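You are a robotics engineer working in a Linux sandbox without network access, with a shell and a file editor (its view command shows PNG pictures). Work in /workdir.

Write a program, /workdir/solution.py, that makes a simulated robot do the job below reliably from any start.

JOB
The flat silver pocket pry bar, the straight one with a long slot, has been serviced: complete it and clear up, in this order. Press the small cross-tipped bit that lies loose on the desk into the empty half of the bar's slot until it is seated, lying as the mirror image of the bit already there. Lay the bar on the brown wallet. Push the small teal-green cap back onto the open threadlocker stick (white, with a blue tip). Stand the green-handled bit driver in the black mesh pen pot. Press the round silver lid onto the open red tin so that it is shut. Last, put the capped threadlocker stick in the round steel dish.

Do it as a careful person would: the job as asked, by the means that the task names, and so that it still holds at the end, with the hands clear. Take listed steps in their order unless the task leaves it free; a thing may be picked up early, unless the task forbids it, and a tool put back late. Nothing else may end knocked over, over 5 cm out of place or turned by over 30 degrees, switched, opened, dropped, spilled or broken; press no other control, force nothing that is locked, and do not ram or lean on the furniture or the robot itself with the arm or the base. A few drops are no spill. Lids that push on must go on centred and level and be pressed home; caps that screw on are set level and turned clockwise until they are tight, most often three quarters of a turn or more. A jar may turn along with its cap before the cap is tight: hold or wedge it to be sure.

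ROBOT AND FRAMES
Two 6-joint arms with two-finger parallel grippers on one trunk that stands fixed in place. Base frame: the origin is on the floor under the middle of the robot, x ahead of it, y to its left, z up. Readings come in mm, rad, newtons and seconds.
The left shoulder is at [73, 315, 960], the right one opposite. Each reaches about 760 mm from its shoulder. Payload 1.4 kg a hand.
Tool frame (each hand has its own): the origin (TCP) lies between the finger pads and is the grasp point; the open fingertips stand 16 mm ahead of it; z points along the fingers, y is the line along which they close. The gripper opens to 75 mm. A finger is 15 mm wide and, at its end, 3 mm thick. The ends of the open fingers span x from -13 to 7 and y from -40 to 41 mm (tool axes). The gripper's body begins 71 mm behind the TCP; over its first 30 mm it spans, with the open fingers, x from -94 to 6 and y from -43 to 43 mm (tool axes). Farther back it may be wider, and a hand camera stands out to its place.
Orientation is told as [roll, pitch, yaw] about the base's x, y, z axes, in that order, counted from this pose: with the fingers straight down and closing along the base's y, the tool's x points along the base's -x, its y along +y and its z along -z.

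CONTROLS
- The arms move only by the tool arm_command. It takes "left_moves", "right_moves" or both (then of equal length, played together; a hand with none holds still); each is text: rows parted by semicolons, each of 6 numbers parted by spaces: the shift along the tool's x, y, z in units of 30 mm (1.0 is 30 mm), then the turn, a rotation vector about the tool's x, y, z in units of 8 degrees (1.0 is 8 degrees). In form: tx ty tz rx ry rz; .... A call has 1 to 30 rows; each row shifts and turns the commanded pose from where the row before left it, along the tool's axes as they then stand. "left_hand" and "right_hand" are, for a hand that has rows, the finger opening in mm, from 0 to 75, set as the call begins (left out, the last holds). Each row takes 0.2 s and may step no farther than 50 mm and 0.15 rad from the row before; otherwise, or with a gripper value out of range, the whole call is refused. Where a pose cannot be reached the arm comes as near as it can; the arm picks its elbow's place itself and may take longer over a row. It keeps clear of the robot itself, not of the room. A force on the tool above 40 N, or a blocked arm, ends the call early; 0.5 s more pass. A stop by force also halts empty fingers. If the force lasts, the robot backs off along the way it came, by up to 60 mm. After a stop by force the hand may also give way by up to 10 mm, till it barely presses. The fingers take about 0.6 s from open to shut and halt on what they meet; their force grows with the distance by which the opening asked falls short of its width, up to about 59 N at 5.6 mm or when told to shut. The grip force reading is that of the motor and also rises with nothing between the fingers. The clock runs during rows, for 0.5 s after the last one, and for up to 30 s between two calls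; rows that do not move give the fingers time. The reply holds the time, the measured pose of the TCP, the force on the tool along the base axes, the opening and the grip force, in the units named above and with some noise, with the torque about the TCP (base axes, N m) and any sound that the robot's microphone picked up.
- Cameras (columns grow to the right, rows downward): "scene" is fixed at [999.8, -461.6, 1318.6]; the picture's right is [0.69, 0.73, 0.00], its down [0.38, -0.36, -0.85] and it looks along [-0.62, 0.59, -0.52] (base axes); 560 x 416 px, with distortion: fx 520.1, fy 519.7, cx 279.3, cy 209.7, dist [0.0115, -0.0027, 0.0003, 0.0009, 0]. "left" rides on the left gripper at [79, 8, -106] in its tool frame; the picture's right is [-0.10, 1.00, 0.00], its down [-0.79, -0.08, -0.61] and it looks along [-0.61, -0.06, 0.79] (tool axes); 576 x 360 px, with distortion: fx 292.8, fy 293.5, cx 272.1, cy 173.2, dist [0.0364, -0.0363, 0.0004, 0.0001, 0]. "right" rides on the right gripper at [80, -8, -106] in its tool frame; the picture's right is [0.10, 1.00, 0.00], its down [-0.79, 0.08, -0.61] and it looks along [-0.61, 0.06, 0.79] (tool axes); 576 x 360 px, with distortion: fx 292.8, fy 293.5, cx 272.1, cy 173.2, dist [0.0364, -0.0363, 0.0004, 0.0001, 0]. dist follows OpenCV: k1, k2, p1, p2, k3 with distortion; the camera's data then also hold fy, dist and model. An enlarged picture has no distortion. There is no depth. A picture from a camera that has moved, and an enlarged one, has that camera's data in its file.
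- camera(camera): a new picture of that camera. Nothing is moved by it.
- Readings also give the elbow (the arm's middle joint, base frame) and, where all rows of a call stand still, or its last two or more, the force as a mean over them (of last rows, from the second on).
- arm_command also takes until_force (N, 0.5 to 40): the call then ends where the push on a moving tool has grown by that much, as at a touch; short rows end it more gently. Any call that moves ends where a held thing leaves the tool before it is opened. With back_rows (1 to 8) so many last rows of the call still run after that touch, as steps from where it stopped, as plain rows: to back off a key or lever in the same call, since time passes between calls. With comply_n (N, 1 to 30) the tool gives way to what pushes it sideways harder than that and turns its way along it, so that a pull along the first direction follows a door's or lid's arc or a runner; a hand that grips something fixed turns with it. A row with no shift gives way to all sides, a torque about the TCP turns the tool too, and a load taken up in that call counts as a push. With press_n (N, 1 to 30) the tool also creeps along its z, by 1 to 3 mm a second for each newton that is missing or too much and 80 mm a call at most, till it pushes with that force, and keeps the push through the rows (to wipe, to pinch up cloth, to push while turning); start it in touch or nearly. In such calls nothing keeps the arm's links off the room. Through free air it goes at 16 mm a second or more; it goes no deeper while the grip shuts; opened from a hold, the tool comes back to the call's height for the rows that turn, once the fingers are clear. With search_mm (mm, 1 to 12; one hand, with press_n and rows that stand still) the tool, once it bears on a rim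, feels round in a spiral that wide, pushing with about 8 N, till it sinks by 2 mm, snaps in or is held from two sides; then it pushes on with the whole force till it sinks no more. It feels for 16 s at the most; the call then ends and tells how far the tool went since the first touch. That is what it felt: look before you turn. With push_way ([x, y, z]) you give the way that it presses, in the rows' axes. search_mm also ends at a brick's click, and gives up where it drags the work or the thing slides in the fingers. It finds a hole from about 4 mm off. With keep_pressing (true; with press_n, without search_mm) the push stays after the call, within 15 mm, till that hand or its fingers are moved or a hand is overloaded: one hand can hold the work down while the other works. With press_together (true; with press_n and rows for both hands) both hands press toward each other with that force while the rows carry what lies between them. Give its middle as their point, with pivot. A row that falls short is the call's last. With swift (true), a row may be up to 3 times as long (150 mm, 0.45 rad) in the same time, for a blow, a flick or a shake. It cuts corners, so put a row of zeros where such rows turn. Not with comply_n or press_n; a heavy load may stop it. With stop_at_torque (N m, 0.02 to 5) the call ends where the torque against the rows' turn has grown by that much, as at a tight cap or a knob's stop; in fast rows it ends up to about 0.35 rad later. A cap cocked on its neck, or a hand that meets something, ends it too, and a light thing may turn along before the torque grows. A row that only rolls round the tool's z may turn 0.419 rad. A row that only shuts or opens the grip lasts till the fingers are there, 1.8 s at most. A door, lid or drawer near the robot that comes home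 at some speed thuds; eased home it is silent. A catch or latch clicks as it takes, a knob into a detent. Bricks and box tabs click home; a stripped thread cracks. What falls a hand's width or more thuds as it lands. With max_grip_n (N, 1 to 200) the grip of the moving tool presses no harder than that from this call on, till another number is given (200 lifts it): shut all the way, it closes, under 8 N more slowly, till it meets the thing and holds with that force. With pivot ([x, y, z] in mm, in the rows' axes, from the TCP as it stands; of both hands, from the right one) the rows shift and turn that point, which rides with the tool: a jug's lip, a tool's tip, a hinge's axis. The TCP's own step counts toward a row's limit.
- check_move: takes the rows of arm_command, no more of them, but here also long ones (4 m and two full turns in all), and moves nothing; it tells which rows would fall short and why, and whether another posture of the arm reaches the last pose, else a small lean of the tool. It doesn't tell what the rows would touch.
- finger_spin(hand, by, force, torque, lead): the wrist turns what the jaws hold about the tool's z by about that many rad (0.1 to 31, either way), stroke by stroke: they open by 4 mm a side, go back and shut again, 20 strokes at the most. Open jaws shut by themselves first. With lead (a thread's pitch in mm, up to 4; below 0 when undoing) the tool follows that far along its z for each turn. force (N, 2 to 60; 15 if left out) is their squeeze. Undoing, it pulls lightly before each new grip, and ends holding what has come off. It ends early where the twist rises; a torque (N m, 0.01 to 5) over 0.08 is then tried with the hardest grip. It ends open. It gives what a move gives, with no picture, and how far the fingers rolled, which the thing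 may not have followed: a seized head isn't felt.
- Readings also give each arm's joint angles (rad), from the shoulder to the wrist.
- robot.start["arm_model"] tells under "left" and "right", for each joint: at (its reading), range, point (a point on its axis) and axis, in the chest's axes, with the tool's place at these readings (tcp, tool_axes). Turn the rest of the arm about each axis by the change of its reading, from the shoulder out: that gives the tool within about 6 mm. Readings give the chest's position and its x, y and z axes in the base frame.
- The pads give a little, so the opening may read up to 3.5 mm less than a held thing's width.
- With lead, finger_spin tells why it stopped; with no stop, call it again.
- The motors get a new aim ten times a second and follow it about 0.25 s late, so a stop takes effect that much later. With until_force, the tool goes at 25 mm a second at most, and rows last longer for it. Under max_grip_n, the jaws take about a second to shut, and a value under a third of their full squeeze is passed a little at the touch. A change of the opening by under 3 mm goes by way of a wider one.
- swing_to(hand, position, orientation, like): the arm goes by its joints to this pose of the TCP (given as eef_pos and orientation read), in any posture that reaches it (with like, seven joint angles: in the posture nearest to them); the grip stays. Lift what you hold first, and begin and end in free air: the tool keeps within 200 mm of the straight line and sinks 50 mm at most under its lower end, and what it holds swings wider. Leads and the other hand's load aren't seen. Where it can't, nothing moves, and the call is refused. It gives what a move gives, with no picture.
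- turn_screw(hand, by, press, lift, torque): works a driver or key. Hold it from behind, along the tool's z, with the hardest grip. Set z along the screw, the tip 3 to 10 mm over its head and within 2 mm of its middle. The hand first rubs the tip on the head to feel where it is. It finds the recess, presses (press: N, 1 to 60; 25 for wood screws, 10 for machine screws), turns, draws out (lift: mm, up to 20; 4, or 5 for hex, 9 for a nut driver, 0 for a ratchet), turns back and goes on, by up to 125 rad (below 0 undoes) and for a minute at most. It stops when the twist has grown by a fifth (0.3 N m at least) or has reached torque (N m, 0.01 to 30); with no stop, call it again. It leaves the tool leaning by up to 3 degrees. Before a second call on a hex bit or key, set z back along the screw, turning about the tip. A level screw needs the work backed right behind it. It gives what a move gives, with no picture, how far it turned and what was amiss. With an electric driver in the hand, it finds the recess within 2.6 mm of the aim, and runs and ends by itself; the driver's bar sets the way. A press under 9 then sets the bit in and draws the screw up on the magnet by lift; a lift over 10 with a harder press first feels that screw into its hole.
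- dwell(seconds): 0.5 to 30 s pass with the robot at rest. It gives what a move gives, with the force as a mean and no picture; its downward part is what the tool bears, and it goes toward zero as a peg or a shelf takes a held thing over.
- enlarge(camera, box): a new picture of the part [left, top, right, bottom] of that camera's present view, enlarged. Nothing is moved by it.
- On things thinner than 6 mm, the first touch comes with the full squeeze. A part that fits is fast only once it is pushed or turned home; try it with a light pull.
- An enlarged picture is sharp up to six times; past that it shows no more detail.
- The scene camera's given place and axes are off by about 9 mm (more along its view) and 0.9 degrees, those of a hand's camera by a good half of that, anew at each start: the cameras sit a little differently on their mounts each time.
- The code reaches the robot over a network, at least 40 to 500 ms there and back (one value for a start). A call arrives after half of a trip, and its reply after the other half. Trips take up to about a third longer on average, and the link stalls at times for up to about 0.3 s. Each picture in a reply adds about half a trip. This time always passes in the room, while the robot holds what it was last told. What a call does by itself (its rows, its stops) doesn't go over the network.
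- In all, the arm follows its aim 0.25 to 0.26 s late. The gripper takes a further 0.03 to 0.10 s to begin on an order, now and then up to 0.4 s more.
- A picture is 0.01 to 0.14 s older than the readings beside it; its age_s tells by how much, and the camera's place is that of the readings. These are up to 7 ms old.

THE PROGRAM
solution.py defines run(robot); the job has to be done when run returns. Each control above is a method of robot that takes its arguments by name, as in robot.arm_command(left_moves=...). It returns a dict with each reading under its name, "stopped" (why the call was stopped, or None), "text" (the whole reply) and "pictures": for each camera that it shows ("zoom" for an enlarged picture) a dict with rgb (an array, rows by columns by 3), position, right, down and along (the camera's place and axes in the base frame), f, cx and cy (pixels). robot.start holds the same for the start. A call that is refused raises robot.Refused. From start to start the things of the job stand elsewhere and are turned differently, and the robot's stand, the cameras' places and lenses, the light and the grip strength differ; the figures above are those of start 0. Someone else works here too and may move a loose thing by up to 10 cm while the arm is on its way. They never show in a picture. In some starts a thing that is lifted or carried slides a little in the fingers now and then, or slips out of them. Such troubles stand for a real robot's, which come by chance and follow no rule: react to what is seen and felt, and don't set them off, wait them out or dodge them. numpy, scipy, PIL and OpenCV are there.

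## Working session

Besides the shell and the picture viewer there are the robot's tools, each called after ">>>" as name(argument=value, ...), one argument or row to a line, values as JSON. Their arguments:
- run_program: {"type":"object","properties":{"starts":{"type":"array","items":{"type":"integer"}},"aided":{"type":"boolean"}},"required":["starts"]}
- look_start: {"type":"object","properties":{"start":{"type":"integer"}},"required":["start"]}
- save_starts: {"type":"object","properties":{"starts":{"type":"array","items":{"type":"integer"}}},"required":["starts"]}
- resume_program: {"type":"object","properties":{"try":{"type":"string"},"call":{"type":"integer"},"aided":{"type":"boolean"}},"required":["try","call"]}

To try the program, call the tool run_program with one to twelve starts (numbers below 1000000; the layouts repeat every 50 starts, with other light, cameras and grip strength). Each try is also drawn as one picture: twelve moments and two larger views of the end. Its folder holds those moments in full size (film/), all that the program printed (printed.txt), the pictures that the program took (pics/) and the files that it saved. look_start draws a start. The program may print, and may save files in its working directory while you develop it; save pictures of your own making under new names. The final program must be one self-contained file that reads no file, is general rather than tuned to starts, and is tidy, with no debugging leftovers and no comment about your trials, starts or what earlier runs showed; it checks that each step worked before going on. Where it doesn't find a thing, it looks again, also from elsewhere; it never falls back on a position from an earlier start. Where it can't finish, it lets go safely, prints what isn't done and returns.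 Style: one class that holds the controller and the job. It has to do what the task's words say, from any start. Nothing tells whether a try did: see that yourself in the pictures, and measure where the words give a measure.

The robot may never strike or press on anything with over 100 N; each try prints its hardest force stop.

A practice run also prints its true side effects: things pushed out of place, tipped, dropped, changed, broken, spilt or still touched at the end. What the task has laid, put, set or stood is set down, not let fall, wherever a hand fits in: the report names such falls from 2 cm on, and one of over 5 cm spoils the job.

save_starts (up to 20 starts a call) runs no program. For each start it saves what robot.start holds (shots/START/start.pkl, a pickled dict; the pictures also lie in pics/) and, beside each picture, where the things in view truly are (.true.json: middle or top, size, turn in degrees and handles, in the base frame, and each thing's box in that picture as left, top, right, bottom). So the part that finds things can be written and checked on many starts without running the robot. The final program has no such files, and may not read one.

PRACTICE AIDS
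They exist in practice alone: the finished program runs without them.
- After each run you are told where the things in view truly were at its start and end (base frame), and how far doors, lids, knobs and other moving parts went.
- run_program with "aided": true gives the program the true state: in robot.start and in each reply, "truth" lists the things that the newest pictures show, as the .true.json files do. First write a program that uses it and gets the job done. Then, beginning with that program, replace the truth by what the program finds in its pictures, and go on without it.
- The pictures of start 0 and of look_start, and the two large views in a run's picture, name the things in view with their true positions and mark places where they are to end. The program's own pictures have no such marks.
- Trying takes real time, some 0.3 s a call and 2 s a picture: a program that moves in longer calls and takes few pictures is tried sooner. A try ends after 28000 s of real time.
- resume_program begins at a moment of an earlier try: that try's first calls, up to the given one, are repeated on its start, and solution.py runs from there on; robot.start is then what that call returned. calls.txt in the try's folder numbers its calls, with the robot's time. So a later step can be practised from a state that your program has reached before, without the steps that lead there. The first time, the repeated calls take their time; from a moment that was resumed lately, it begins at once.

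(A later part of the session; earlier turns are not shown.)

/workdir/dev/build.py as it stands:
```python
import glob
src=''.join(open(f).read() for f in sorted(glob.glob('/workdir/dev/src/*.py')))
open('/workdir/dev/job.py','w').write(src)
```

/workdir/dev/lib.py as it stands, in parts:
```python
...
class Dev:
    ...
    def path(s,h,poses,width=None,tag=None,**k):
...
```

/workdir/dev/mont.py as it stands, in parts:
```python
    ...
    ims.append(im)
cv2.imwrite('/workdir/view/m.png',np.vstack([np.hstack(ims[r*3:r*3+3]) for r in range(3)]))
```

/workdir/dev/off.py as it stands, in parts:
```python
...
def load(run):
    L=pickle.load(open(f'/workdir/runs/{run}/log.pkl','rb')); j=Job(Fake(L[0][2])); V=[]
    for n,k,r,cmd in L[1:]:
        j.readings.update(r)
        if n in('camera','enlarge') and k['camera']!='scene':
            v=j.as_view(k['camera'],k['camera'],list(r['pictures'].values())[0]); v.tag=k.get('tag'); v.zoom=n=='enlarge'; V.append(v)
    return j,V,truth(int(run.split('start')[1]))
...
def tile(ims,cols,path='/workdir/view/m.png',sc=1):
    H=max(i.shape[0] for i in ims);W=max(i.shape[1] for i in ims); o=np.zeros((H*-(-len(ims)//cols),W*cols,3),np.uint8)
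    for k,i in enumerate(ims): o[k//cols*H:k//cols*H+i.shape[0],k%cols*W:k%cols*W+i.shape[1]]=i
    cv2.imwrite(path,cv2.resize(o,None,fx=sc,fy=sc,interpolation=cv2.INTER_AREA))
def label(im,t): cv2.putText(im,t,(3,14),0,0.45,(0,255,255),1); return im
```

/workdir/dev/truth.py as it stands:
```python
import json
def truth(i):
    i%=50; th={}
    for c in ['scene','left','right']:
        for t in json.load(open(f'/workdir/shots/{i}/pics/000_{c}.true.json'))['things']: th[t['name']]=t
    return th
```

View /workdir/runs/041_start55/film.png

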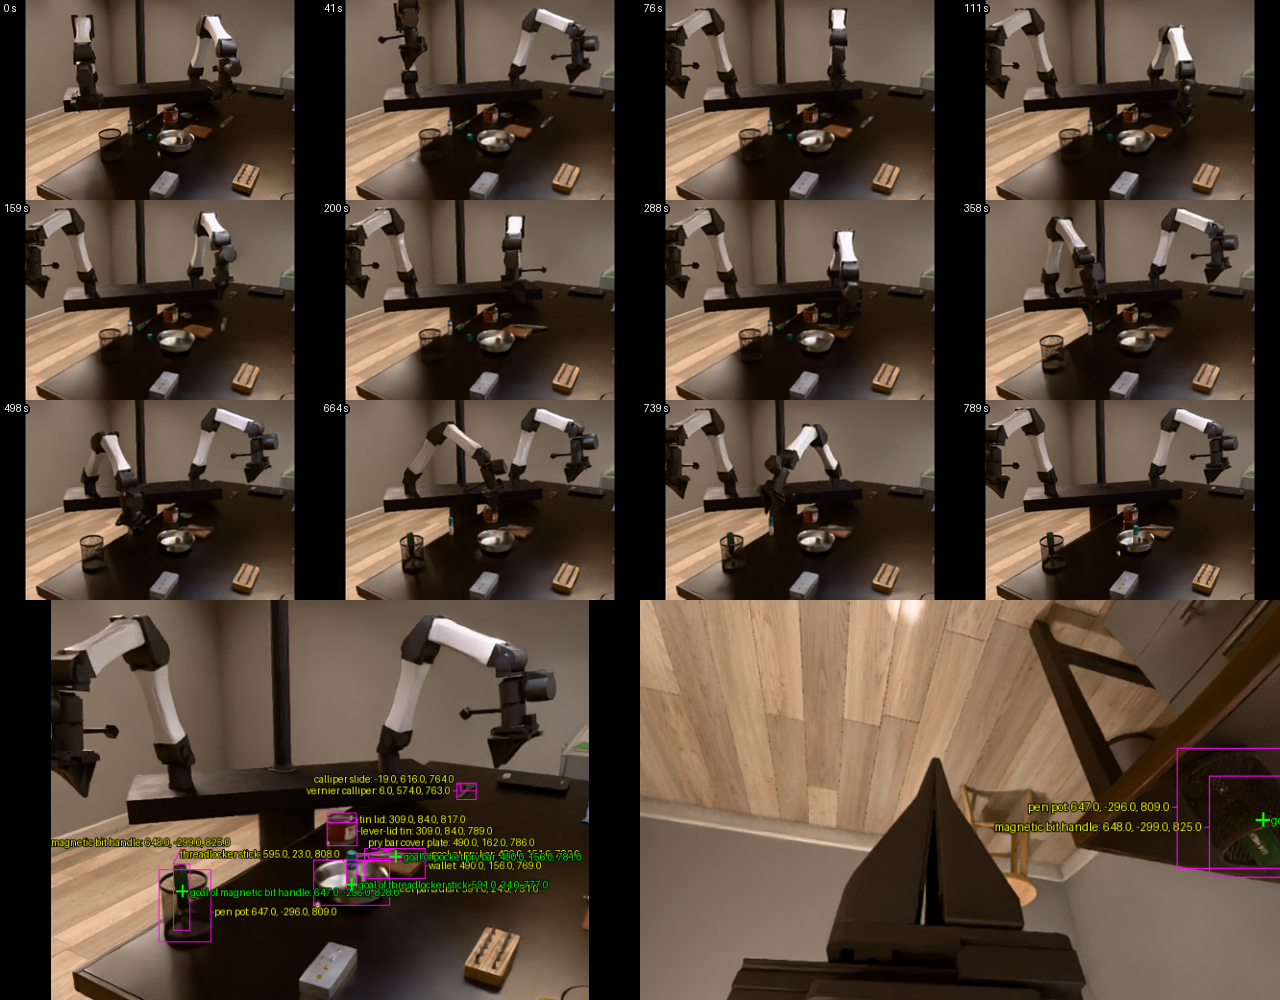

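>>> run_program(
  starts=[40,41,42,43,44,45,46,47,48,49],
  aided=false,
)

```text
start 40: the program ran to its end; ended at 406 s after 265 calls; force stops 0; side effects: none; picture: runs/042_start40/film.png
truly, at the start (base frame, mm): pocket pry bar middle [410.0, 339.0, 764.0], turned -47.0 degrees; wallet middle [475.0, 182.0, 769.0], turned -45.0 degrees; threadlocker stick middle [390.0, -23.0, 794.0], turned -36.0 degrees; magnetic bit handle middle [412.0, -113.0, 771.0], turned -35.0 degrees; pen pot middle [629.0, -251.0, 809.0], turned -143.0 degrees; lever-lid tin middle [330.0, 41.0, 789.0], turned -91.0 degrees; steel parts dish middle [595.0, 66.0, 781.0], turned 61.0 degrees; tip-end screw middle [443.0, 304.0, 767.0], turned -47.0 degrees; pry bar cover plate middle [402.0, 348.0, 768.0], turned -47.0 degrees; flat bit middle [403.0, 347.0, 766.0], turned -47.0 degrees; notch screw middle [386.0, 367.0, 767.0], turned -47.0 degrees; socket-end screw middle [368.0, 384.0, 767.0], turned -47.0 degrees; cross bit middle [339.0, 212.0, 763.0], turned -45.0 degrees; tin lid middle [276.0, 177.0, 764.0], turned -45.0 degrees; threadlocker cap middle [502.0, -64.0, 772.0], turned -45.0 degrees; wristwatch middle [743.0, 474.0, 765.0], turned -48.0 degrees
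truly, at the end (base frame, mm): pocket pry bar middle [472.0, 183.0, 782.0], turned -91.0 degrees; wallet middle [474.0, 183.0, 769.0], turned -45.0 degrees; threadlocker stick middle [597.0, 65.0, 808.0], turned -13.0 degrees; magnetic bit handle middle [632.0, -251.0, 820.0], turned -129.0 degrees; pen pot middle [629.0, -250.0, 809.0], turned -143.0 degrees; lever-lid tin middle [330.0, 41.0, 789.0], turned -91.0 degrees; steel parts dish middle [595.0, 66.0, 781.0], turned 61.0 degrees; socket-end screw middle [473.0, 244.0, 785.0], turned -91.0 degrees; notch screw middle [473.0, 220.0, 785.0], turned -91.0 degrees; pry bar cover plate middle [472.0, 195.0, 786.0], turned -91.0 degrees; flat bit middle [472.0, 194.0, 784.0], turned -91.0 degrees; cross bit middle [471.0, 160.0, 785.0], turned -91.0 degrees; vernier calliper middle [5.0, 573.0, 763.0], turned -45.0 degrees; tip-end screw middle [471.0, 134.0, 785.0], turned -91.0 degrees; calliper slide middle [-20.0, 615.0, 764.0], slid to -0.0 (shut 0.0, open 100.0); wristwatch middle [743.0, 474.0, 765.0], turned -48.0 degrees
truly, parts that move: calliper slide slides from 0 (shut) to 100 (open) mm: -0 at the start, -0 to -0 on the way, -0 at the end
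All done.

start 41: the program ran to its end; ended at 490 s after 296 calls; force stops 0; side effects: none; picture: runs/042_start41/film.png
truly, at the start (base frame, mm): pocket pry bar middle [508.0, 296.0, 764.0], turned -47.0 degrees; wallet middle [556.0, 133.0, 769.0], turned 46.0 degrees; threadlocker stick middle [467.0, -177.0, 794.0], turned -81.0 degrees; magnetic bit handle middle [396.0, -97.0, 771.0], turned -7.0 degrees; pen pot middle [629.0, -313.0, 809.0], turned 114.0 degrees; lever-lid tin middle [450.0, 76.0, 789.0], turned -36.0 degrees; steel parts dish middle [738.0, -33.0, 781.0], turned 67.0 degrees; socket-end screw middle [466.0, 340.0, 767.0], turned -47.0 degrees; notch screw middle [484.0, 323.0, 767.0], turned -47.0 degrees; pry bar cover plate middle [500.0, 304.0, 768.0], turned -47.0 degrees; flat bit middle [500.0, 304.0, 766.0], turned -47.0 degrees; cross bit middle [436.0, 168.0, 763.0], turned -45.0 degrees; tip-end screw middle [541.0, 260.0, 767.0], turned -47.0 degrees; tin lid middle [311.0, 71.0, 764.0], turned -45.0 degrees; threadlocker cap middle [599.0, -108.0, 772.0], turned -45.0 degrees; bunch of keys middle [665.0, 509.0, 763.0], turned -15.0 degrees
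truly, at the end (base frame, mm): pocket pry bar middle [556.0, 134.0, 782.0], turned -15.0 degrees; wallet middle [556.0, 133.0, 769.0], turned 46.0 degrees; threadlocker stick middle [706.0, -29.0, 808.0], turned -75.0 degrees; magnetic bit handle middle [630.0, -308.0, 825.0], turned -83.0 degrees; pen pot middle [629.0, -313.0, 809.0], turned 114.0 degrees; lever-lid tin middle [450.0, 76.0, 789.0], turned -37.0 degrees; steel parts dish middle [738.0, -33.0, 781.0], turned 67.0 degrees; vernier calliper middle [102.0, 529.0, 763.0], turned -45.0 degrees; calliper slide middle [77.0, 570.0, 764.0], slid to -0.0 (shut 0.0, open 100.0); polishing cloth middle [388.0, 786.0, 761.0]; bunch of keys middle [665.0, 509.0, 763.0], turned -15.0 degrees; pry bar cover plate middle [545.0, 137.0, 786.0], turned -15.0 degrees; coin middle [721.0, 587.0, 761.0], turned -45.0 degrees; flat bit middle [546.0, 137.0, 784.0], turned -15.0 degrees; tin lid middle [450.0, 76.0, 817.0], turned 62.0 degrees; kitchen scale middle [86.0, 800.0, 769.0], turned -43.0 degrees
truly, parts that move: calliper slide slides from 0 (shut) to 100 (open) mm: -0 at the start, -0 to -0 on the way, -0 at the end
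All done.

start 42: the program ran to its end; ended at 652 s after 469 calls; force stops 0; side effects: none; picture: runs/042_start42/film.png
truly, at the start (base frame, mm): pocket pry bar middle [480.0, 409.0, 764.0], turned -47.0 degrees; wallet middle [490.0, 196.0, 769.0], turned 95.0 degrees; threadlocker stick middle [399.0, 85.0, 794.0], turned 28.0 degrees; magnetic bit handle middle [416.0, -75.0, 771.0], turned 92.0 degrees; pen pot middle [613.0, -148.0, 809.0], turned -160.0 degrees; lever-lid tin middle [336.0, 32.0, 789.0], turned 154.0 degrees; steel parts dish middle [675.0, 112.0, 781.0], turned 146.0 degrees; vernier calliper middle [74.0, 642.0, 763.0], turned -45.0 degrees; calliper slide middle [49.0, 684.0, 764.0], slid to -0.0 (shut 0.0, open 100.0); pry bar cover plate middle [472.0, 418.0, 768.0], turned -47.0 degrees; flat bit middle [473.0, 417.0, 766.0], turned -47.0 degrees; polishing cloth middle [318.0, 857.0, 761.0]; bunch of keys middle [594.0, 580.0, 763.0], turned -15.0 degrees; cross bit middle [409.0, 281.0, 763.0], turned -45.0 degrees; threadlocker cap middle [571.0, 6.0, 772.0], turned -45.0 degrees; kitchen scale middle [59.0, 914.0, 769.0], turned -43.0 degrees
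truly, at the end (base frame, mm): pocket pry bar middle [487.0, 196.0, 782.0], turned 79.0 degrees; wallet middle [490.0, 196.0, 769.0], turned 95.0 degrees; threadlocker stick middle [676.0, 111.0, 808.0], turned 59.0 degrees; magnetic bit handle middle [614.0, -146.0, 825.0], turned -32.0 degrees; pen pot middle [613.0, -148.0, 809.0], turned -160.0 degrees; lever-lid tin middle [336.0, 35.0, 789.0], turned 156.0 degrees; steel parts dish middle [675.0, 112.0, 781.0], turned 146.0 degrees; cross bit middle [491.0, 217.0, 783.0], turned 79.0 degrees; vernier calliper middle [74.0, 642.0, 763.0], turned -45.0 degrees; flat bit middle [485.0, 186.0, 784.0], turned 79.0 degrees; pry bar cover plate middle [485.0, 185.0, 786.0], turned 79.0 degrees; polishing cloth middle [318.0, 857.0, 761.0]; calliper slide middle [49.0, 684.0, 764.0], slid to -0.0 (shut 0.0, open 100.0)
truly, parts that move: calliper slide slides from 0 (shut) to 100 (open) mm: -0 at the start, -0 to -0 on the way, -0 at the end
the bit did not snap home
All done.

start 43: the program ran to its end; ended at 507 s after 323 calls; force stops 0; side effects: none; picture: runs/042_start43/film.png
truly, at the start (base frame, mm): pocket pry bar middle [489.0, 419.0, 764.0], turned -47.0 degrees; wallet middle [554.0, 262.0, 769.0], turned -45.0 degrees; threadlocker stick middle [548.0, -18.0, 794.0], turned 23.0 degrees; magnetic bit handle middle [470.0, 60.0, 771.0], turned 44.0 degrees; pen pot middle [634.0, -153.0, 809.0], turned 44.0 degrees; lever-lid tin middle [354.0, 59.0, 789.0], turned 48.0 degrees; steel parts dish middle [638.0, 157.0, 781.0], turned -45.0 degrees; vernier calliper middle [84.0, 652.0, 763.0], turned -45.0 degrees; calliper slide middle [59.0, 694.0, 764.0],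 slid to -0.0 (shut 0.0, open 100.0); pry bar cover plate middle [481.0, 427.0, 768.0], turned -47.0 degrees; flat bit middle [482.0, 427.0, 766.0], turned -47.0 degrees; polishing cloth middle [318.0, 857.0, 761.0]; bunch of keys middle [594.0, 580.0, 763.0], turned -15.0 degrees; cross bit middle [419.0, 291.0, 763.0], turned -45.0 degrees; threadlocker cap middle [581.0, 16.0, 772.0], turned -45.0 degrees; kitchen scale middle [69.0, 924.0, 769.0], turned -43.0 degrees
truly, at the end (base frame, mm): pocket pry bar middle [553.0, 263.0, 782.0], turned 15.0 degrees; wallet middle [554.0, 262.0, 769.0], turned -45.0 degrees; threadlocker stick middle [639.0, 156.0, 808.0], turned 53.0 degrees; magnetic bit handle middle [625.0, -153.0, 825.0], turned -132.0 degrees; pen pot middle [634.0, -153.0, 809.0], turned 44.0 degrees; lever-lid tin middle [354.0, 60.0, 789.0], turned 45.0 degrees; steel parts dish middle [638.0, 157.0, 781.0], turned -45.0 degrees; bunch of keys middle [594.0, 580.0, 763.0], turned -15.0 degrees; socket-end screw middle [493.0, 247.0, 785.0], turned 15.0 degrees; notch screw middle [517.0, 254.0, 785.0], turned 15.0 degrees; pry bar cover plate middle [541.0, 260.0, 786.0], turned 15.0 degrees; flat bit middle [542.0, 260.0, 784.0], turned 15.0 degrees; cross bit middle [575.0, 268.0, 786.0], turned 15.0 degrees; vernier calliper middle [84.0, 652.0, 763.0], turned -45.0 degrees; coin middle [672.0, 622.0, 761.0], turned -45.0 degrees; calliper slide middle [59.0, 694.0, 764.0], slid to -0.0 (shut 0.0, open 100.0)
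truly, parts that move: calliper slide slides from 0 (shut) to 100 (open) mm: -0 at the start, -0 to -0 on the way, -0 at the end
the cap caught on the stick's tip
the left arm does not settle
All done.

start 44: the program ran to its end; ended at 485 s after 374 calls; force stops 0; side effects: none; picture: runs/042_start44/film.png
truly, at the start (base frame, mm): pocket pry bar middle [515.0, 303.0, 764.0], turned -47.0 degrees; wallet middle [624.0, 158.0, 769.0], turned 47.0 degrees; threadlocker stick middle [556.0, -49.0, 794.0], turned -168.0 degrees; magnetic bit handle middle [472.0, -94.0, 771.0], turned 94.0 degrees; pen pot middle [656.0, -197.0, 809.0], turned 84.0 degrees; lever-lid tin middle [416.0, 18.0, 789.0], turned 55.0 degrees; steel parts dish middle [734.0, 30.0, 781.0], turned -28.0 degrees; socket-end screw middle [474.0, 348.0, 767.0], turned -47.0 degrees; notch screw middle [491.0, 331.0, 767.0], turned -47.0 degrees; pry bar cover plate middle [507.0, 312.0, 768.0], turned -47.0 degrees; flat bit middle [508.0, 311.0, 766.0], turned -47.0 degrees; cross bit middle [444.0, 175.0, 763.0], turned -45.0 degrees; tip-end screw middle [549.0, 268.0, 767.0], turned -47.0 degrees; tin lid middle [311.0, 71.0, 764.0], turned -45.0 degrees; threadlocker cap middle [607.0, -100.0, 772.0], turned -45.0 degrees; vernier calliper middle [109.0, 536.0, 763.0], turned -45.0 degrees
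truly, at the end (base frame, mm): pocket pry bar middle [625.0, 158.0, 782.0], turned 2.0 degrees; wallet middle [624.0, 158.0, 769.0], turned 47.0 degrees; threadlocker stick middle [702.0, 26.0, 808.0], turned -131.0 degrees; magnetic bit handle middle [653.0, -194.0, 825.0], turned -129.0 degrees; pen pot middle [656.0, -197.0, 809.0], turned 84.0 degrees; lever-lid tin middle [418.0, 20.0, 789.0], turned 55.0 degrees; steel parts dish middle [734.0, 30.0, 781.0], turned -28.0 degrees; vernier calliper middle [109.0, 536.0, 763.0], turned -45.0 degrees; calliper slide middle [84.0, 578.0, 764.0], slid to -0.0 (shut 0.0, open 100.0); polishing cloth middle [388.0, 786.0, 761.0]; bunch of keys middle [665.0, 509.0, 763.0], turned -15.0 degrees; kitchen scale middle [94.0, 808.0, 769.0], turned -43.0 degrees
truly, parts that move: calliper slide slides from 0 (shut) to 100 (open) mm: -0 at the start, -0 to -0 on the way, -0 at the end
the cap caught on the stick's tip
the cap caught on the stick's tip
All done.

start 45: the program ran to its end; ended at 376 s after 276 calls; force stops 0; side effects: none; picture: runs/042_start45/film.png
truly, at the start (base frame, mm): pocket pry bar middle [471.0, 330.0, 764.0], turned -47.0 degrees; wallet middle [536.0, 173.0, 769.0], turned -45.0 degrees; threadlocker stick middle [552.0, -130.0, 794.0], turned -177.0 degrees; magnetic bit handle middle [417.0, -136.0, 771.0], turned 146.0 degrees; pen pot middle [649.0, -192.0, 809.0], turned -110.0 degrees; lever-lid tin middle [428.0, 29.0, 789.0], turned -106.0 degrees; steel parts dish middle [689.0, 29.0, 781.0], turned 171.0 degrees; pry bar cover plate middle [463.0, 338.0, 768.0], turned -47.0 degrees; notch screw middle [447.0, 357.0, 767.0], turned -47.0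 degrees; flat bit middle [463.0, 338.0, 766.0], turned -47.0 degrees; socket-end screw middle [429.0, 374.0, 767.0], turned -47.0 degrees; cross bit middle [400.0, 202.0, 763.0], turned -45.0 degrees; tip-end screw middle [504.0, 294.0, 767.0], turned -47.0 degrees; tin lid middle [311.0, 141.0, 764.0], turned -45.0 degrees; threadlocker cap middle [563.0, -74.0, 772.0], turned -45.0 degrees; bunch of keys middle [665.0, 580.0, 763.0], turned -15.0 degrees
truly, at the end (base frame, mm): pocket pry bar middle [536.0, 169.0, 782.0], turned -45.0 degrees; wallet middle [536.0, 173.0, 769.0], turned -45.0 degrees; threadlocker stick middle [675.0, 23.0, 808.0], turned -167.0 degrees; magnetic bit handle middle [648.0, -196.0, 825.0], turned 78.0 degrees; pen pot middle [649.0, -192.0, 809.0], turned -110.0 degrees; lever-lid tin middle [428.0, 29.0, 789.0], turned -106.0 degrees; steel parts dish middle [689.0, 29.0, 781.0], turned 171.0 degrees; vernier calliper middle [65.0, 563.0, 763.0], turned -45.0 degrees; calliper slide middle [41.0, 605.0, 764.0], slid to -0.0 (shut 0.0, open 100.0); bunch of keys middle [665.0, 580.0, 763.0], turned -15.0 degrees; pry bar cover plate middle [527.0, 178.0, 786.0], turned -45.0 degrees; flat bit middle [528.0, 177.0, 784.0], turned -45.0 degrees; polishing cloth middle [388.0, 857.0, 761.0]; cross bit middle [551.0, 154.0, 783.0], turned -45.0 degrees
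truly, parts that move: calliper slide slides from 0 (shut) to 100 (open) mm: -0 at the start, -0 to -0 on the way, -0 at the end; kitchen scale tare button slides from 0 (shut) to 2 (open) mm: -0 at the start, -0 to -0 on the way, -0 at the end
All done.

start 46: the program ran to its end; ended at 1320 s after 599 calls; force stops 0; side effects: none; picture: runs/042_start46/film.png
truly, at the start (base frame, mm): pocket pry bar middle [470.0, 329.0, 764.0], turned -47.0 degrees; wallet middle [535.0, 172.0, 769.0], turned -45.0 degrees; threadlocker stick middle [491.0, -6.0, 794.0], turned -44.0 degrees; magnetic bit handle middle [488.0, -110.0, 771.0], turned 113.0 degrees; pen pot middle [622.0, -190.0, 809.0], turned 75.0 degrees; lever-lid tin middle [421.0, 102.0, 789.0], turned 122.0 degrees; steel parts dish middle [709.0, 35.0, 781.0], turned 122.0 degrees; notch screw middle [446.0, 356.0, 767.0], turned -47.0 degrees; pry bar cover plate middle [462.0, 338.0, 768.0], turned -47.0 degrees; socket-end screw middle [429.0, 374.0, 767.0], turned -47.0 degrees; flat bit middle [463.0, 337.0, 766.0], turned -47.0 degrees; tip-end screw middle [503.0, 293.0, 767.0], turned -47.0 degrees; cross bit middle [400.0, 202.0, 763.0], turned -45.0 degrees; tin lid middle [276.0, 106.0, 764.0], turned -45.0 degrees; threadlocker cap middle [562.0, -74.0, 772.0], turned -45.0 degrees; bunch of keys middle [629.0, 544.0, 763.0], turned -15.0 degrees
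truly, at the end (base frame, mm): pocket pry bar middle [415.0, 266.0, 764.0], turned -93.0 degrees; wallet middle [535.0, 172.0, 769.0], turned -45.0 degrees; threadlocker stick middle [491.0, -6.0, 794.0], turned -44.0 degrees; magnetic bit handle middle [488.0, -110.0, 771.0], turned 113.0 degrees; pen pot middle [622.0, -190.0, 809.0], turned 75.0 degrees; lever-lid tin middle [421.0, 102.0, 789.0], turned 122.0 degrees; steel parts dish middle [709.0, 35.0, 781.0], turned 122.0 degrees; socket-end screw middle [419.0, 327.0, 767.0], turned -93.0 degrees; notch screw middle [418.0, 302.0, 767.0], turned -93.0 degrees; pry bar cover plate middle [416.0, 278.0, 768.0], turned -93.0 degrees; flat bit middle [416.0, 277.0, 766.0], turned -93.0 degrees; cross bit middle [412.0, 241.0, 771.0], turned -104.0 degrees; tip-end screw middle [413.0, 217.0, 767.0], turned -93.0 degrees; bunch of keys middle [629.0, 544.0, 763.0], turned -15.0 degrees; vernier calliper middle [65.0, 562.0, 763.0], turned -45.0 degrees; polishing cloth middle [353.0, 821.0, 761.0]
the bit sits badly in the hand
the bit sits badly in the hand
the bit sits badly in the hand
the bit is not where it was
the bit sits badly in the hand
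the bit sits badly in the hand
the bit sits badly in the hand
the bit sits badly in the hand
the bit did not snap home
the bit sits badly in the hand
the bit is not where it was
the bit is nowhere to be seen
Not done: press the bit into the bar; lay the bar on the wallet; cap the stick; stand the driver in the pot; shut the tin; put the stick in the dish

start 47: the program ran to its end; ended at 658 s after 346 calls; force stops 0; side effects: none; picture: runs/042_start47/film.png
truly, at the start (base frame, mm): pocket pry bar middle [402.0, 261.0, 764.0], turned -47.0 degrees; wallet middle [467.0, 104.0, 769.0], turned -45.0 degrees; threadlocker stick middle [479.0, -35.0, 794.0], turned -143.0 degrees; magnetic bit handle middle [447.0, -130.0, 771.0], turned 45.0 degrees; pen pot middle [657.0, -152.0, 809.0], turned -83.0 degrees; lever-lid tin middle [352.0, -33.0, 789.0], turned 27.0 degrees; steel parts dish middle [600.0, 17.0, 781.0], turned -145.0 degrees; notch screw middle [378.0, 288.0, 767.0], turned -47.0 degrees; pry bar cover plate middle [394.0, 270.0, 768.0], turned -47.0 degrees; socket-end screw middle [361.0, 306.0, 767.0], turned -47.0 degrees; flat bit middle [395.0, 269.0, 766.0], turned -47.0 degrees; tip-end screw middle [436.0, 225.0, 767.0], turned -47.0 degrees; threadlocker cap middle [494.0, -142.0, 772.0], turned -45.0 degrees; cross bit middle [332.0, 134.0, 763.0], turned -45.0 degrees; tin lid middle [276.0, 106.0, 764.0], turned -45.0 degrees; bunch of keys middle [629.0, 544.0, 763.0], turned -15.0 degrees
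truly, at the end (base frame, mm): pocket pry bar middle [465.0, 101.0, 782.0], turned 75.0 degrees; wallet middle [467.0, 104.0, 769.0], turned -45.0 degrees; threadlocker stick middle [602.0, 17.0, 808.0], turned -126.0 degrees; magnetic bit handle middle [657.0, -156.0, 825.0], turned 91.0 degrees; pen pot middle [657.0, -152.0, 809.0], turned -83.0 degrees; lever-lid tin middle [352.0, -32.0, 789.0], turned 27.0 degrees; steel parts dish middle [600.0, 17.0, 781.0], turned -145.0 degrees; polishing cloth middle [353.0, 821.0, 761.0]; cross bit middle [471.0, 123.0, 784.0], turned 75.0 degrees; flat bit middle [463.0, 90.0, 784.0], turned 75.0 degrees; pry bar cover plate middle [462.0, 89.0, 786.0], turned 75.0 degrees
the left arm was stopped: stopped in row 6 (left hand): the held thing left the tool; the commanded pose is now the measured one
All done.

start 48: the program ran to its end; ended at 497 s after 284 calls; force stops 0; side effects: none; picture: runs/042_start48/film.png
truly, at the start (base frame, mm): pocket pry bar middle [616.0, 250.0, 764.0], turned -92.0 degrees; wallet middle [550.0, 93.0, 769.0], turned -90.0 degrees; threadlocker stick middle [434.0, 45.0, 794.0], turned -170.0 degrees; magnetic bit handle middle [323.0, -190.0, 771.0], turned -72.0 degrees; pen pot middle [484.0, -283.0, 809.0], turned 116.0 degrees; lever-lid tin middle [347.0, 91.0, 789.0], turned -149.0 degrees; steel parts dish middle [602.0, -72.0, 781.0], turned 102.0 degrees; tin lid middle [420.0, 230.0, 764.0], turned -90.0 degrees; cross bit middle [475.0, 210.0, 763.0], turned -90.0 degrees; threadlocker cap middle [395.0, -100.0, 772.0], turned -90.0 degrees; pry bar cover plate middle [616.0, 262.0, 768.0], turned -92.0 degrees; flat bit middle [616.0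, 261.0, 766.0], turned -92.0 degrees; screw test block middle [630.0, -350.0, 770.0], turned -84.0 degrees; small cross bit middle [822.0, -228.0, 783.0], turned 0.0 degrees; vernier calliper middle [493.0, 702.0, 763.0], turned -90.0 degrees; size twenty star bit middle [822.0, -204.0, 783.0], turned 0.0 degrees
truly, at the end (base frame, mm): pocket pry bar middle [551.0, 93.0, 782.0], turned -30.0 degrees; wallet middle [550.0, 93.0, 769.0], turned -90.0 degrees; threadlocker stick middle [602.0, -73.0, 808.0], turned 178.0 degrees; magnetic bit handle middle [485.0, -284.0, 825.0], turned 38.0 degrees; pen pot middle [484.0, -283.0, 809.0], turned 116.0 degrees; lever-lid tin middle [347.0, 91.0, 789.0], turned -149.0 degrees; steel parts dish middle [602.0, -72.0, 781.0], turned 102.0 degrees; vernier calliper middle [493.0, 702.0, 763.0], turned -90.0 degrees; right slotted screw middle [634.0, -386.0, 777.0], turned -84.0 degrees; left slotted screw middle [631.0, -362.0, 777.0], turned -84.0 degrees; calliper slide middle [505.0, 749.0, 764.0], slid to -0.0 (shut 0.0, open 100.0); right cross screw middle [629.0, -338.0, 777.0], turned -84.0 degrees; screw test block middle [630.0, -350.0, 770.0], turned -84.0 degrees; left cross screw middle [626.0, -314.0, 777.0], turned -84.0 degrees; marker pen middle [690.0, -450.0, 769.0], turned 2.0 degrees; tin lid middle [347.0, 91.0, 817.0], turned -120.0 degrees
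truly, parts that move: calliper slide slides from 0 (shut) to 100 (open) mm: -0 at the start, -0 to -0 on the way, -0 at the end
the lid did not snap home
All done.

start 49: the program ran to its end; ended at 448 s after 338 calls; force stops 0; side effects: none; picture: runs/042_start49/film.png
truly, at the start (base frame, mm): pocket pry bar middle [488.0, 276.0, 764.0], turned -47.0 degrees; wallet middle [540.0, 124.0, 769.0], turned 52.0 degrees; threadlocker stick middle [467.0, 13.0, 794.0], turned -144.0 degrees; magnetic bit handle middle [538.0, -210.0, 771.0], turned 168.0 degrees; pen pot middle [680.0, -309.0, 809.0], turned -162.0 degrees; lever-lid tin middle [366.0, -38.0, 789.0], turned -77.0 degrees; steel parts dish middle [703.0, -72.0, 781.0], turned -173.0 degrees; socket-end screw middle [446.0, 321.0, 767.0], turned -47.0 degrees; notch screw middle [464.0, 303.0, 767.0], turned -47.0 degrees; pry bar cover plate middle [480.0, 285.0, 768.0], turned -47.0 degrees; flat bit middle [480.0, 284.0, 766.0], turned -47.0 degrees; tip-end screw middle [521.0, 240.0, 767.0], turned -47.0 degrees; cross bit middle [417.0, 148.0, 763.0], turned -45.0 degrees; tin lid middle [346.0, 106.0, 764.0], turned -45.0 degrees; threadlocker cap middle [580.0, -127.0, 772.0], turned -45.0 degrees; vernier calliper middle [82.0, 509.0, 763.0], turned -45.0 degrees
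truly, at the end (base frame, mm): pocket pry bar middle [538.0, 121.0, 782.0], turned 6.0 degrees; wallet middle [540.0, 124.0, 769.0], turned 52.0 degrees; threadlocker stick middle [667.0, -71.0, 808.0], turned 160.0 degrees; magnetic bit handle middle [681.0, -309.0, 820.0], turned 175.0 degrees; pen pot middle [681.0, -309.0, 809.0], turned -162.0 degrees; lever-lid tin middle [367.0, -37.0, 789.0], turned -77.0 degrees; steel parts dish middle [703.0, -72.0, 781.0], turned -173.0 degrees; vernier calliper middle [82.0, 509.0, 763.0], turned -45.0 degrees; calliper slide middle [57.0, 551.0, 764.0], slid to -0.0 (shut 0.0, open 100.0); bunch of keys middle [700.0, 544.0, 763.0], turned -15.0 degrees; kitchen scale middle [67.0, 781.0, 769.0], turned -43.0 degrees
truly, parts that move: calliper slide slides from 0 (shut) to 100 (open) mm: -0 at the start, -0 to -0 on the way, -0 at the end; kitchen scale tare button slides from 0 (shut) to 2 (open) mm: -0 at the start, -0 to -0 on the way, -0 at the end
the cap caught on the stick's tip
All done.
```

```bash
cd /workdir; ls runs/042_start46 runs/042_start46/film; ls runs/042_start46/pics | head -3; ls runs/042_start46/pics | wc -l; sed -n '50,75p' runs/042_start46/calls.txt | cut -c1-170; for s in 40 41 42 43 44 45 47 48 49; do echo $s $(grep -ciE 'snap' runs/042_start$s/calls.txt); done; python - <<'E'
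import cv2,glob,numpy as np
ims=[]
for s in (40,41,42,43,44,45,47,48,49):
    im=cv2.imread(sorted(glob.glob(f'/workdir/runs/042_start{s}/film/*.png'))[-1]); print(im.shape,end='')
    im=im[150:350,60:440]; im=cv2.resize((255*(im/255)**.7).astype(np.uint8),None,fx=1.5,fy=1.5,interpolation=cv2.INTER_CUBIC); cv2.putText(im,str(s),(3,16),0,.6,(0,255,255),1); ims.append(im)
cv2.imwrite('/workdir/view/m.png',np.vstack([np.hstack(ims[k:k+3]) for k in (0,3,6)]))
E
```

```text
runs/042_start46:
calls.txt
film
film.png
pics
printed.txt
solution.py

runs/042_start46/film:
00_0s.png
01_39s.png
02_83s.png
03_132s.png
04_200s.png
05_282s.png
06_374s.png
07_559s.png
08_803s.png
09_992s.png
10_1165s.png
11_1320s.png
000_left.json
000_left.png
000_right.json
334
50 95.0 s enlarge
51 97.7 s arm_command
52 99.2 s arm_command
53 100.7 s arm_command
54 102.2 s arm_command
55 103.6 s arm_command
56 104.9 s arm_command
57 107.2 s arm_command
58 107.5 s enlarge
59 110.0 s arm_command
60 112.3 s arm_command
61 124.0 s arm_command
62 126.2 s arm_command
63 126.5 s enlarge
64 129.4 s arm_command
65 129.8 s enlarge
66 131.9 s arm_command
67 133.6 s arm_command
68 135.3 s arm_command
69 137.0 s arm_command
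70 138.7 s arm_command
71 140.4 s arm_command
72 141.9 s arm_command
73 143.4 s arm_command
74 144.9 s arm_command
75 145.2 s enlarge
40 0
41 0
42 0
43 0
44 0
45 0
47 0
48 0
49 0
(400, 640, 3)(400, 640, 3)(400, 640, 3)(400, 640, 3)(400, 640, 3)(400, 640, 3)(400, 640, 3)(400, 640, 3)(400, 640, 3)
```

View /workdir/view/m.png

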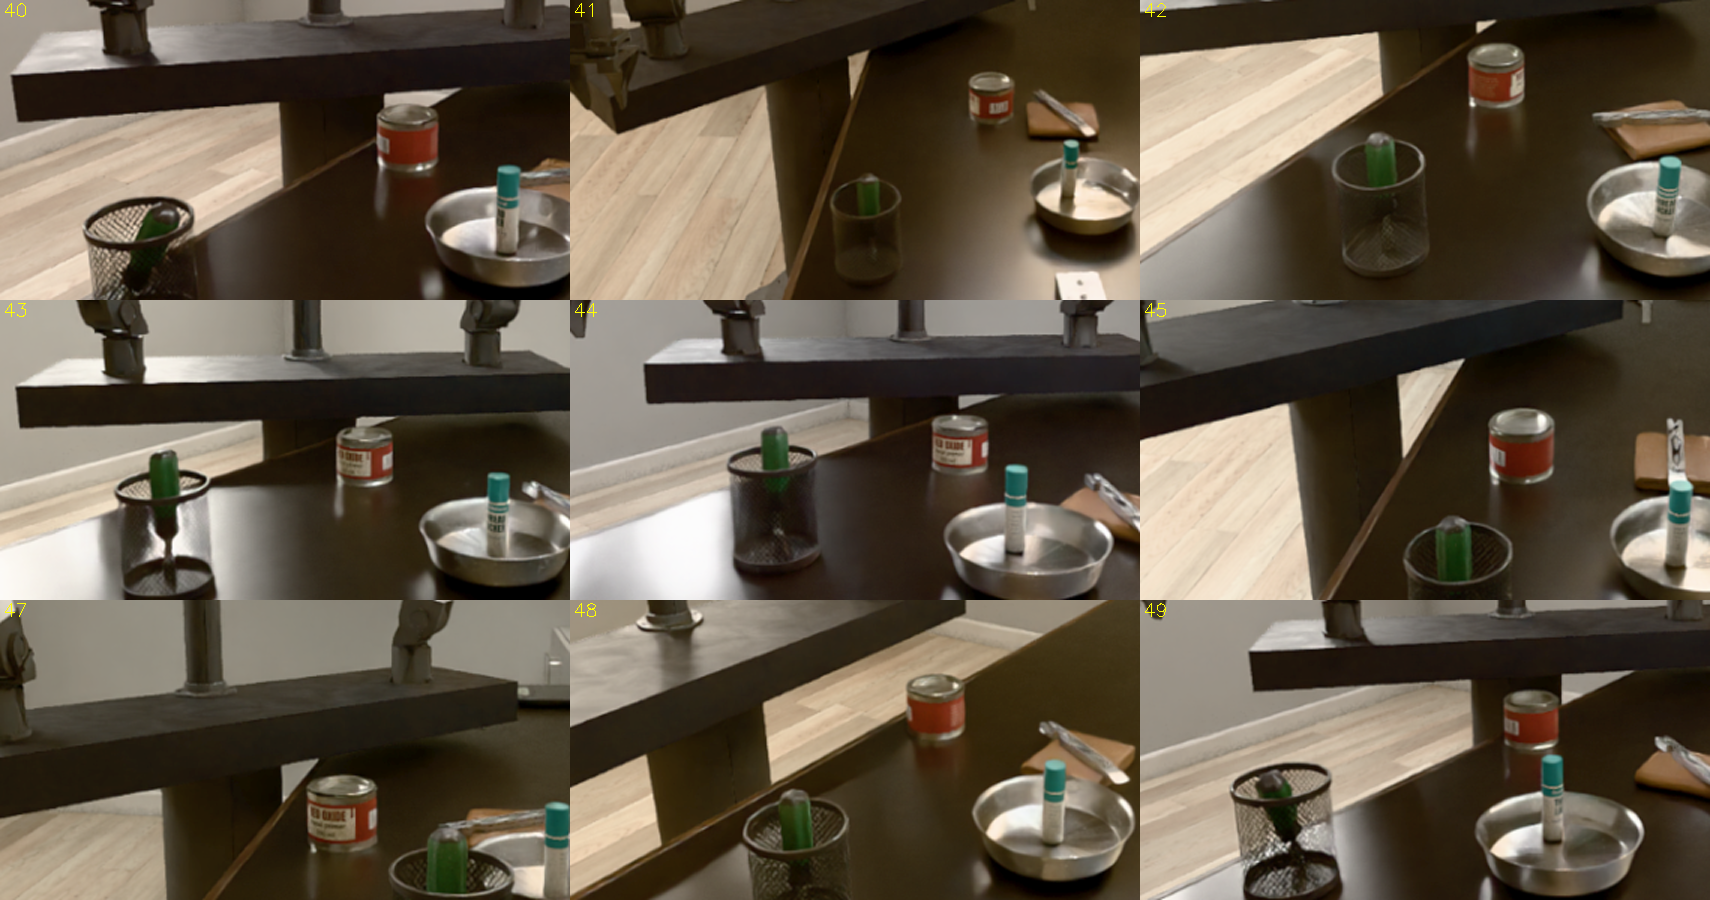

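```bash
cd /workdir; ls runs/042_start46/pics | grep png | sed -n '20,48p' | tr '\n' ' '; cat runs/042_start46/pics/$(ls runs/042_start46/pics | grep json | sed -n 30p) | tr -d ' \n' | cut -c1-600; echo; python - <<'E'
import cv2,glob,numpy as np,json
import sys; sys.path.insert(0,'/workdir/dev')
from off import tile,label
END={40:(472,183),41:(556,134),42:(487,196),43:(553,263),44:(625,158),45:(536,169),47:(465,101),48:(551,93),49:(538,121)}
ims=[]
for s,xy in END.items():
    c=[]
    for f in sorted(glob.glob(f'/workdir/runs/042_start{s}/pics/*zoom*.json')):
        d=json.load(open(f)); p=np.array(d['position']); v=np.r_[xy,788]-p
        q=np.array([v@d['right'],v@d['down'],v@d['along']])
        if 0<q[2]<230:
            u=d['f']*q[:2]/q[2]+[d['cx'],d['cy']]
            if 100<u[0]<476 and 40<u[1]<320: c.append(f)
    f=c[-2]; im=cv2.imread(f[:-4]+'png'); ims.append(label((255*(im/255)**.7).astype(np.uint8),f'{s} '+f.split('/')[-1]))
tile(ims,3,sc=.9)
E
```

```text
046_zoom.png 049_zoom.png 057_zoom.png 061_zoom.png 063_zoom.png 073_zoom.png 080_zoom.png 082_zoom.png 094_zoom.png 098_zoom.png 100_zoom.png 109_zoom.png 116_zoom.png 119_zoom.png 125_zoom.png 128_zoom.png 131_zoom.png 139_zoom.png 144_zoom.png 149_left.png 152_left.png 155_zoom.png 157_zoom.png 160_zoom.png 164_left.png 167_left.png 169_left.png 171_left.png 174_right.png {"position":[320.7,269.4,898.1],"right":[0.746,0.6659,0.0068],"down":[0.4127,-0.4701,0.7801],"along":[0.5227,-0.5792,-0.6255],"f":1157.9,"cx":213.5,"cy":268.4,"age_s":0.118}
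```

View /workdir/view/m.png

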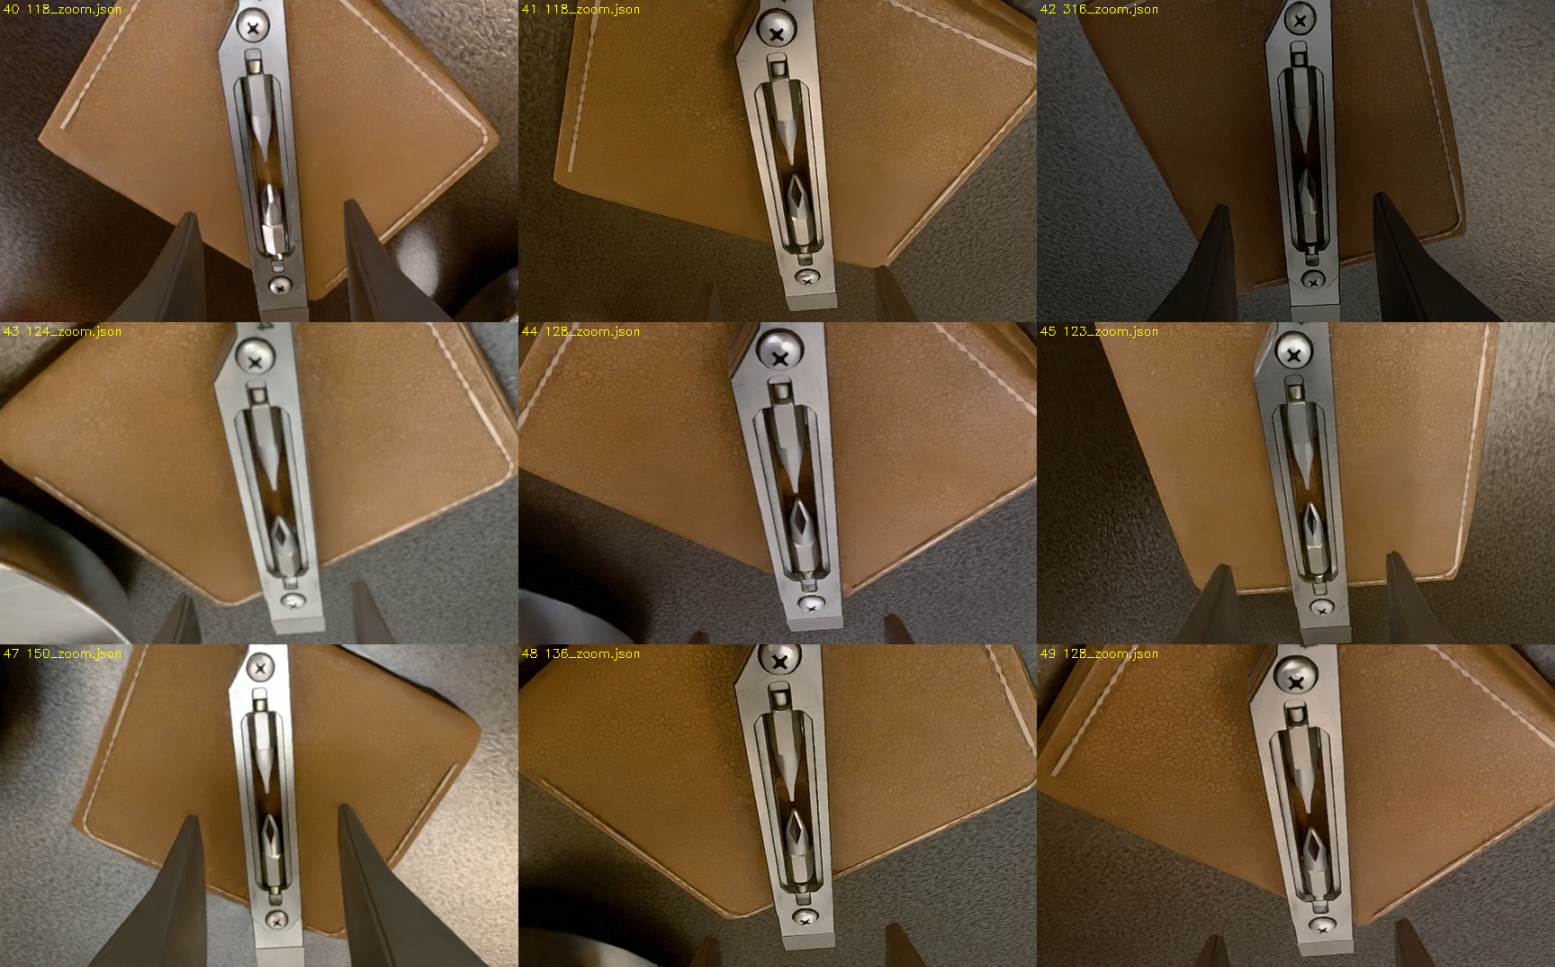

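```bash
cd /workdir; python - <<'E'
import cv2,glob,numpy as np,json
import sys; sys.path.insert(0,'/workdir/dev')
from off import tile,label
ims=[]
for n in (49,57,61,63,73,80,82,94,98,100,116,119):
    im=cv2.imread(f'/workdir/runs/042_start46/pics/{n:03d}_zoom.png'); ims.append(label((255*(im/255)**.7).astype(np.uint8),str(n)))
tile(ims,4,sc=.75)
E
```

```text
(no output)
```

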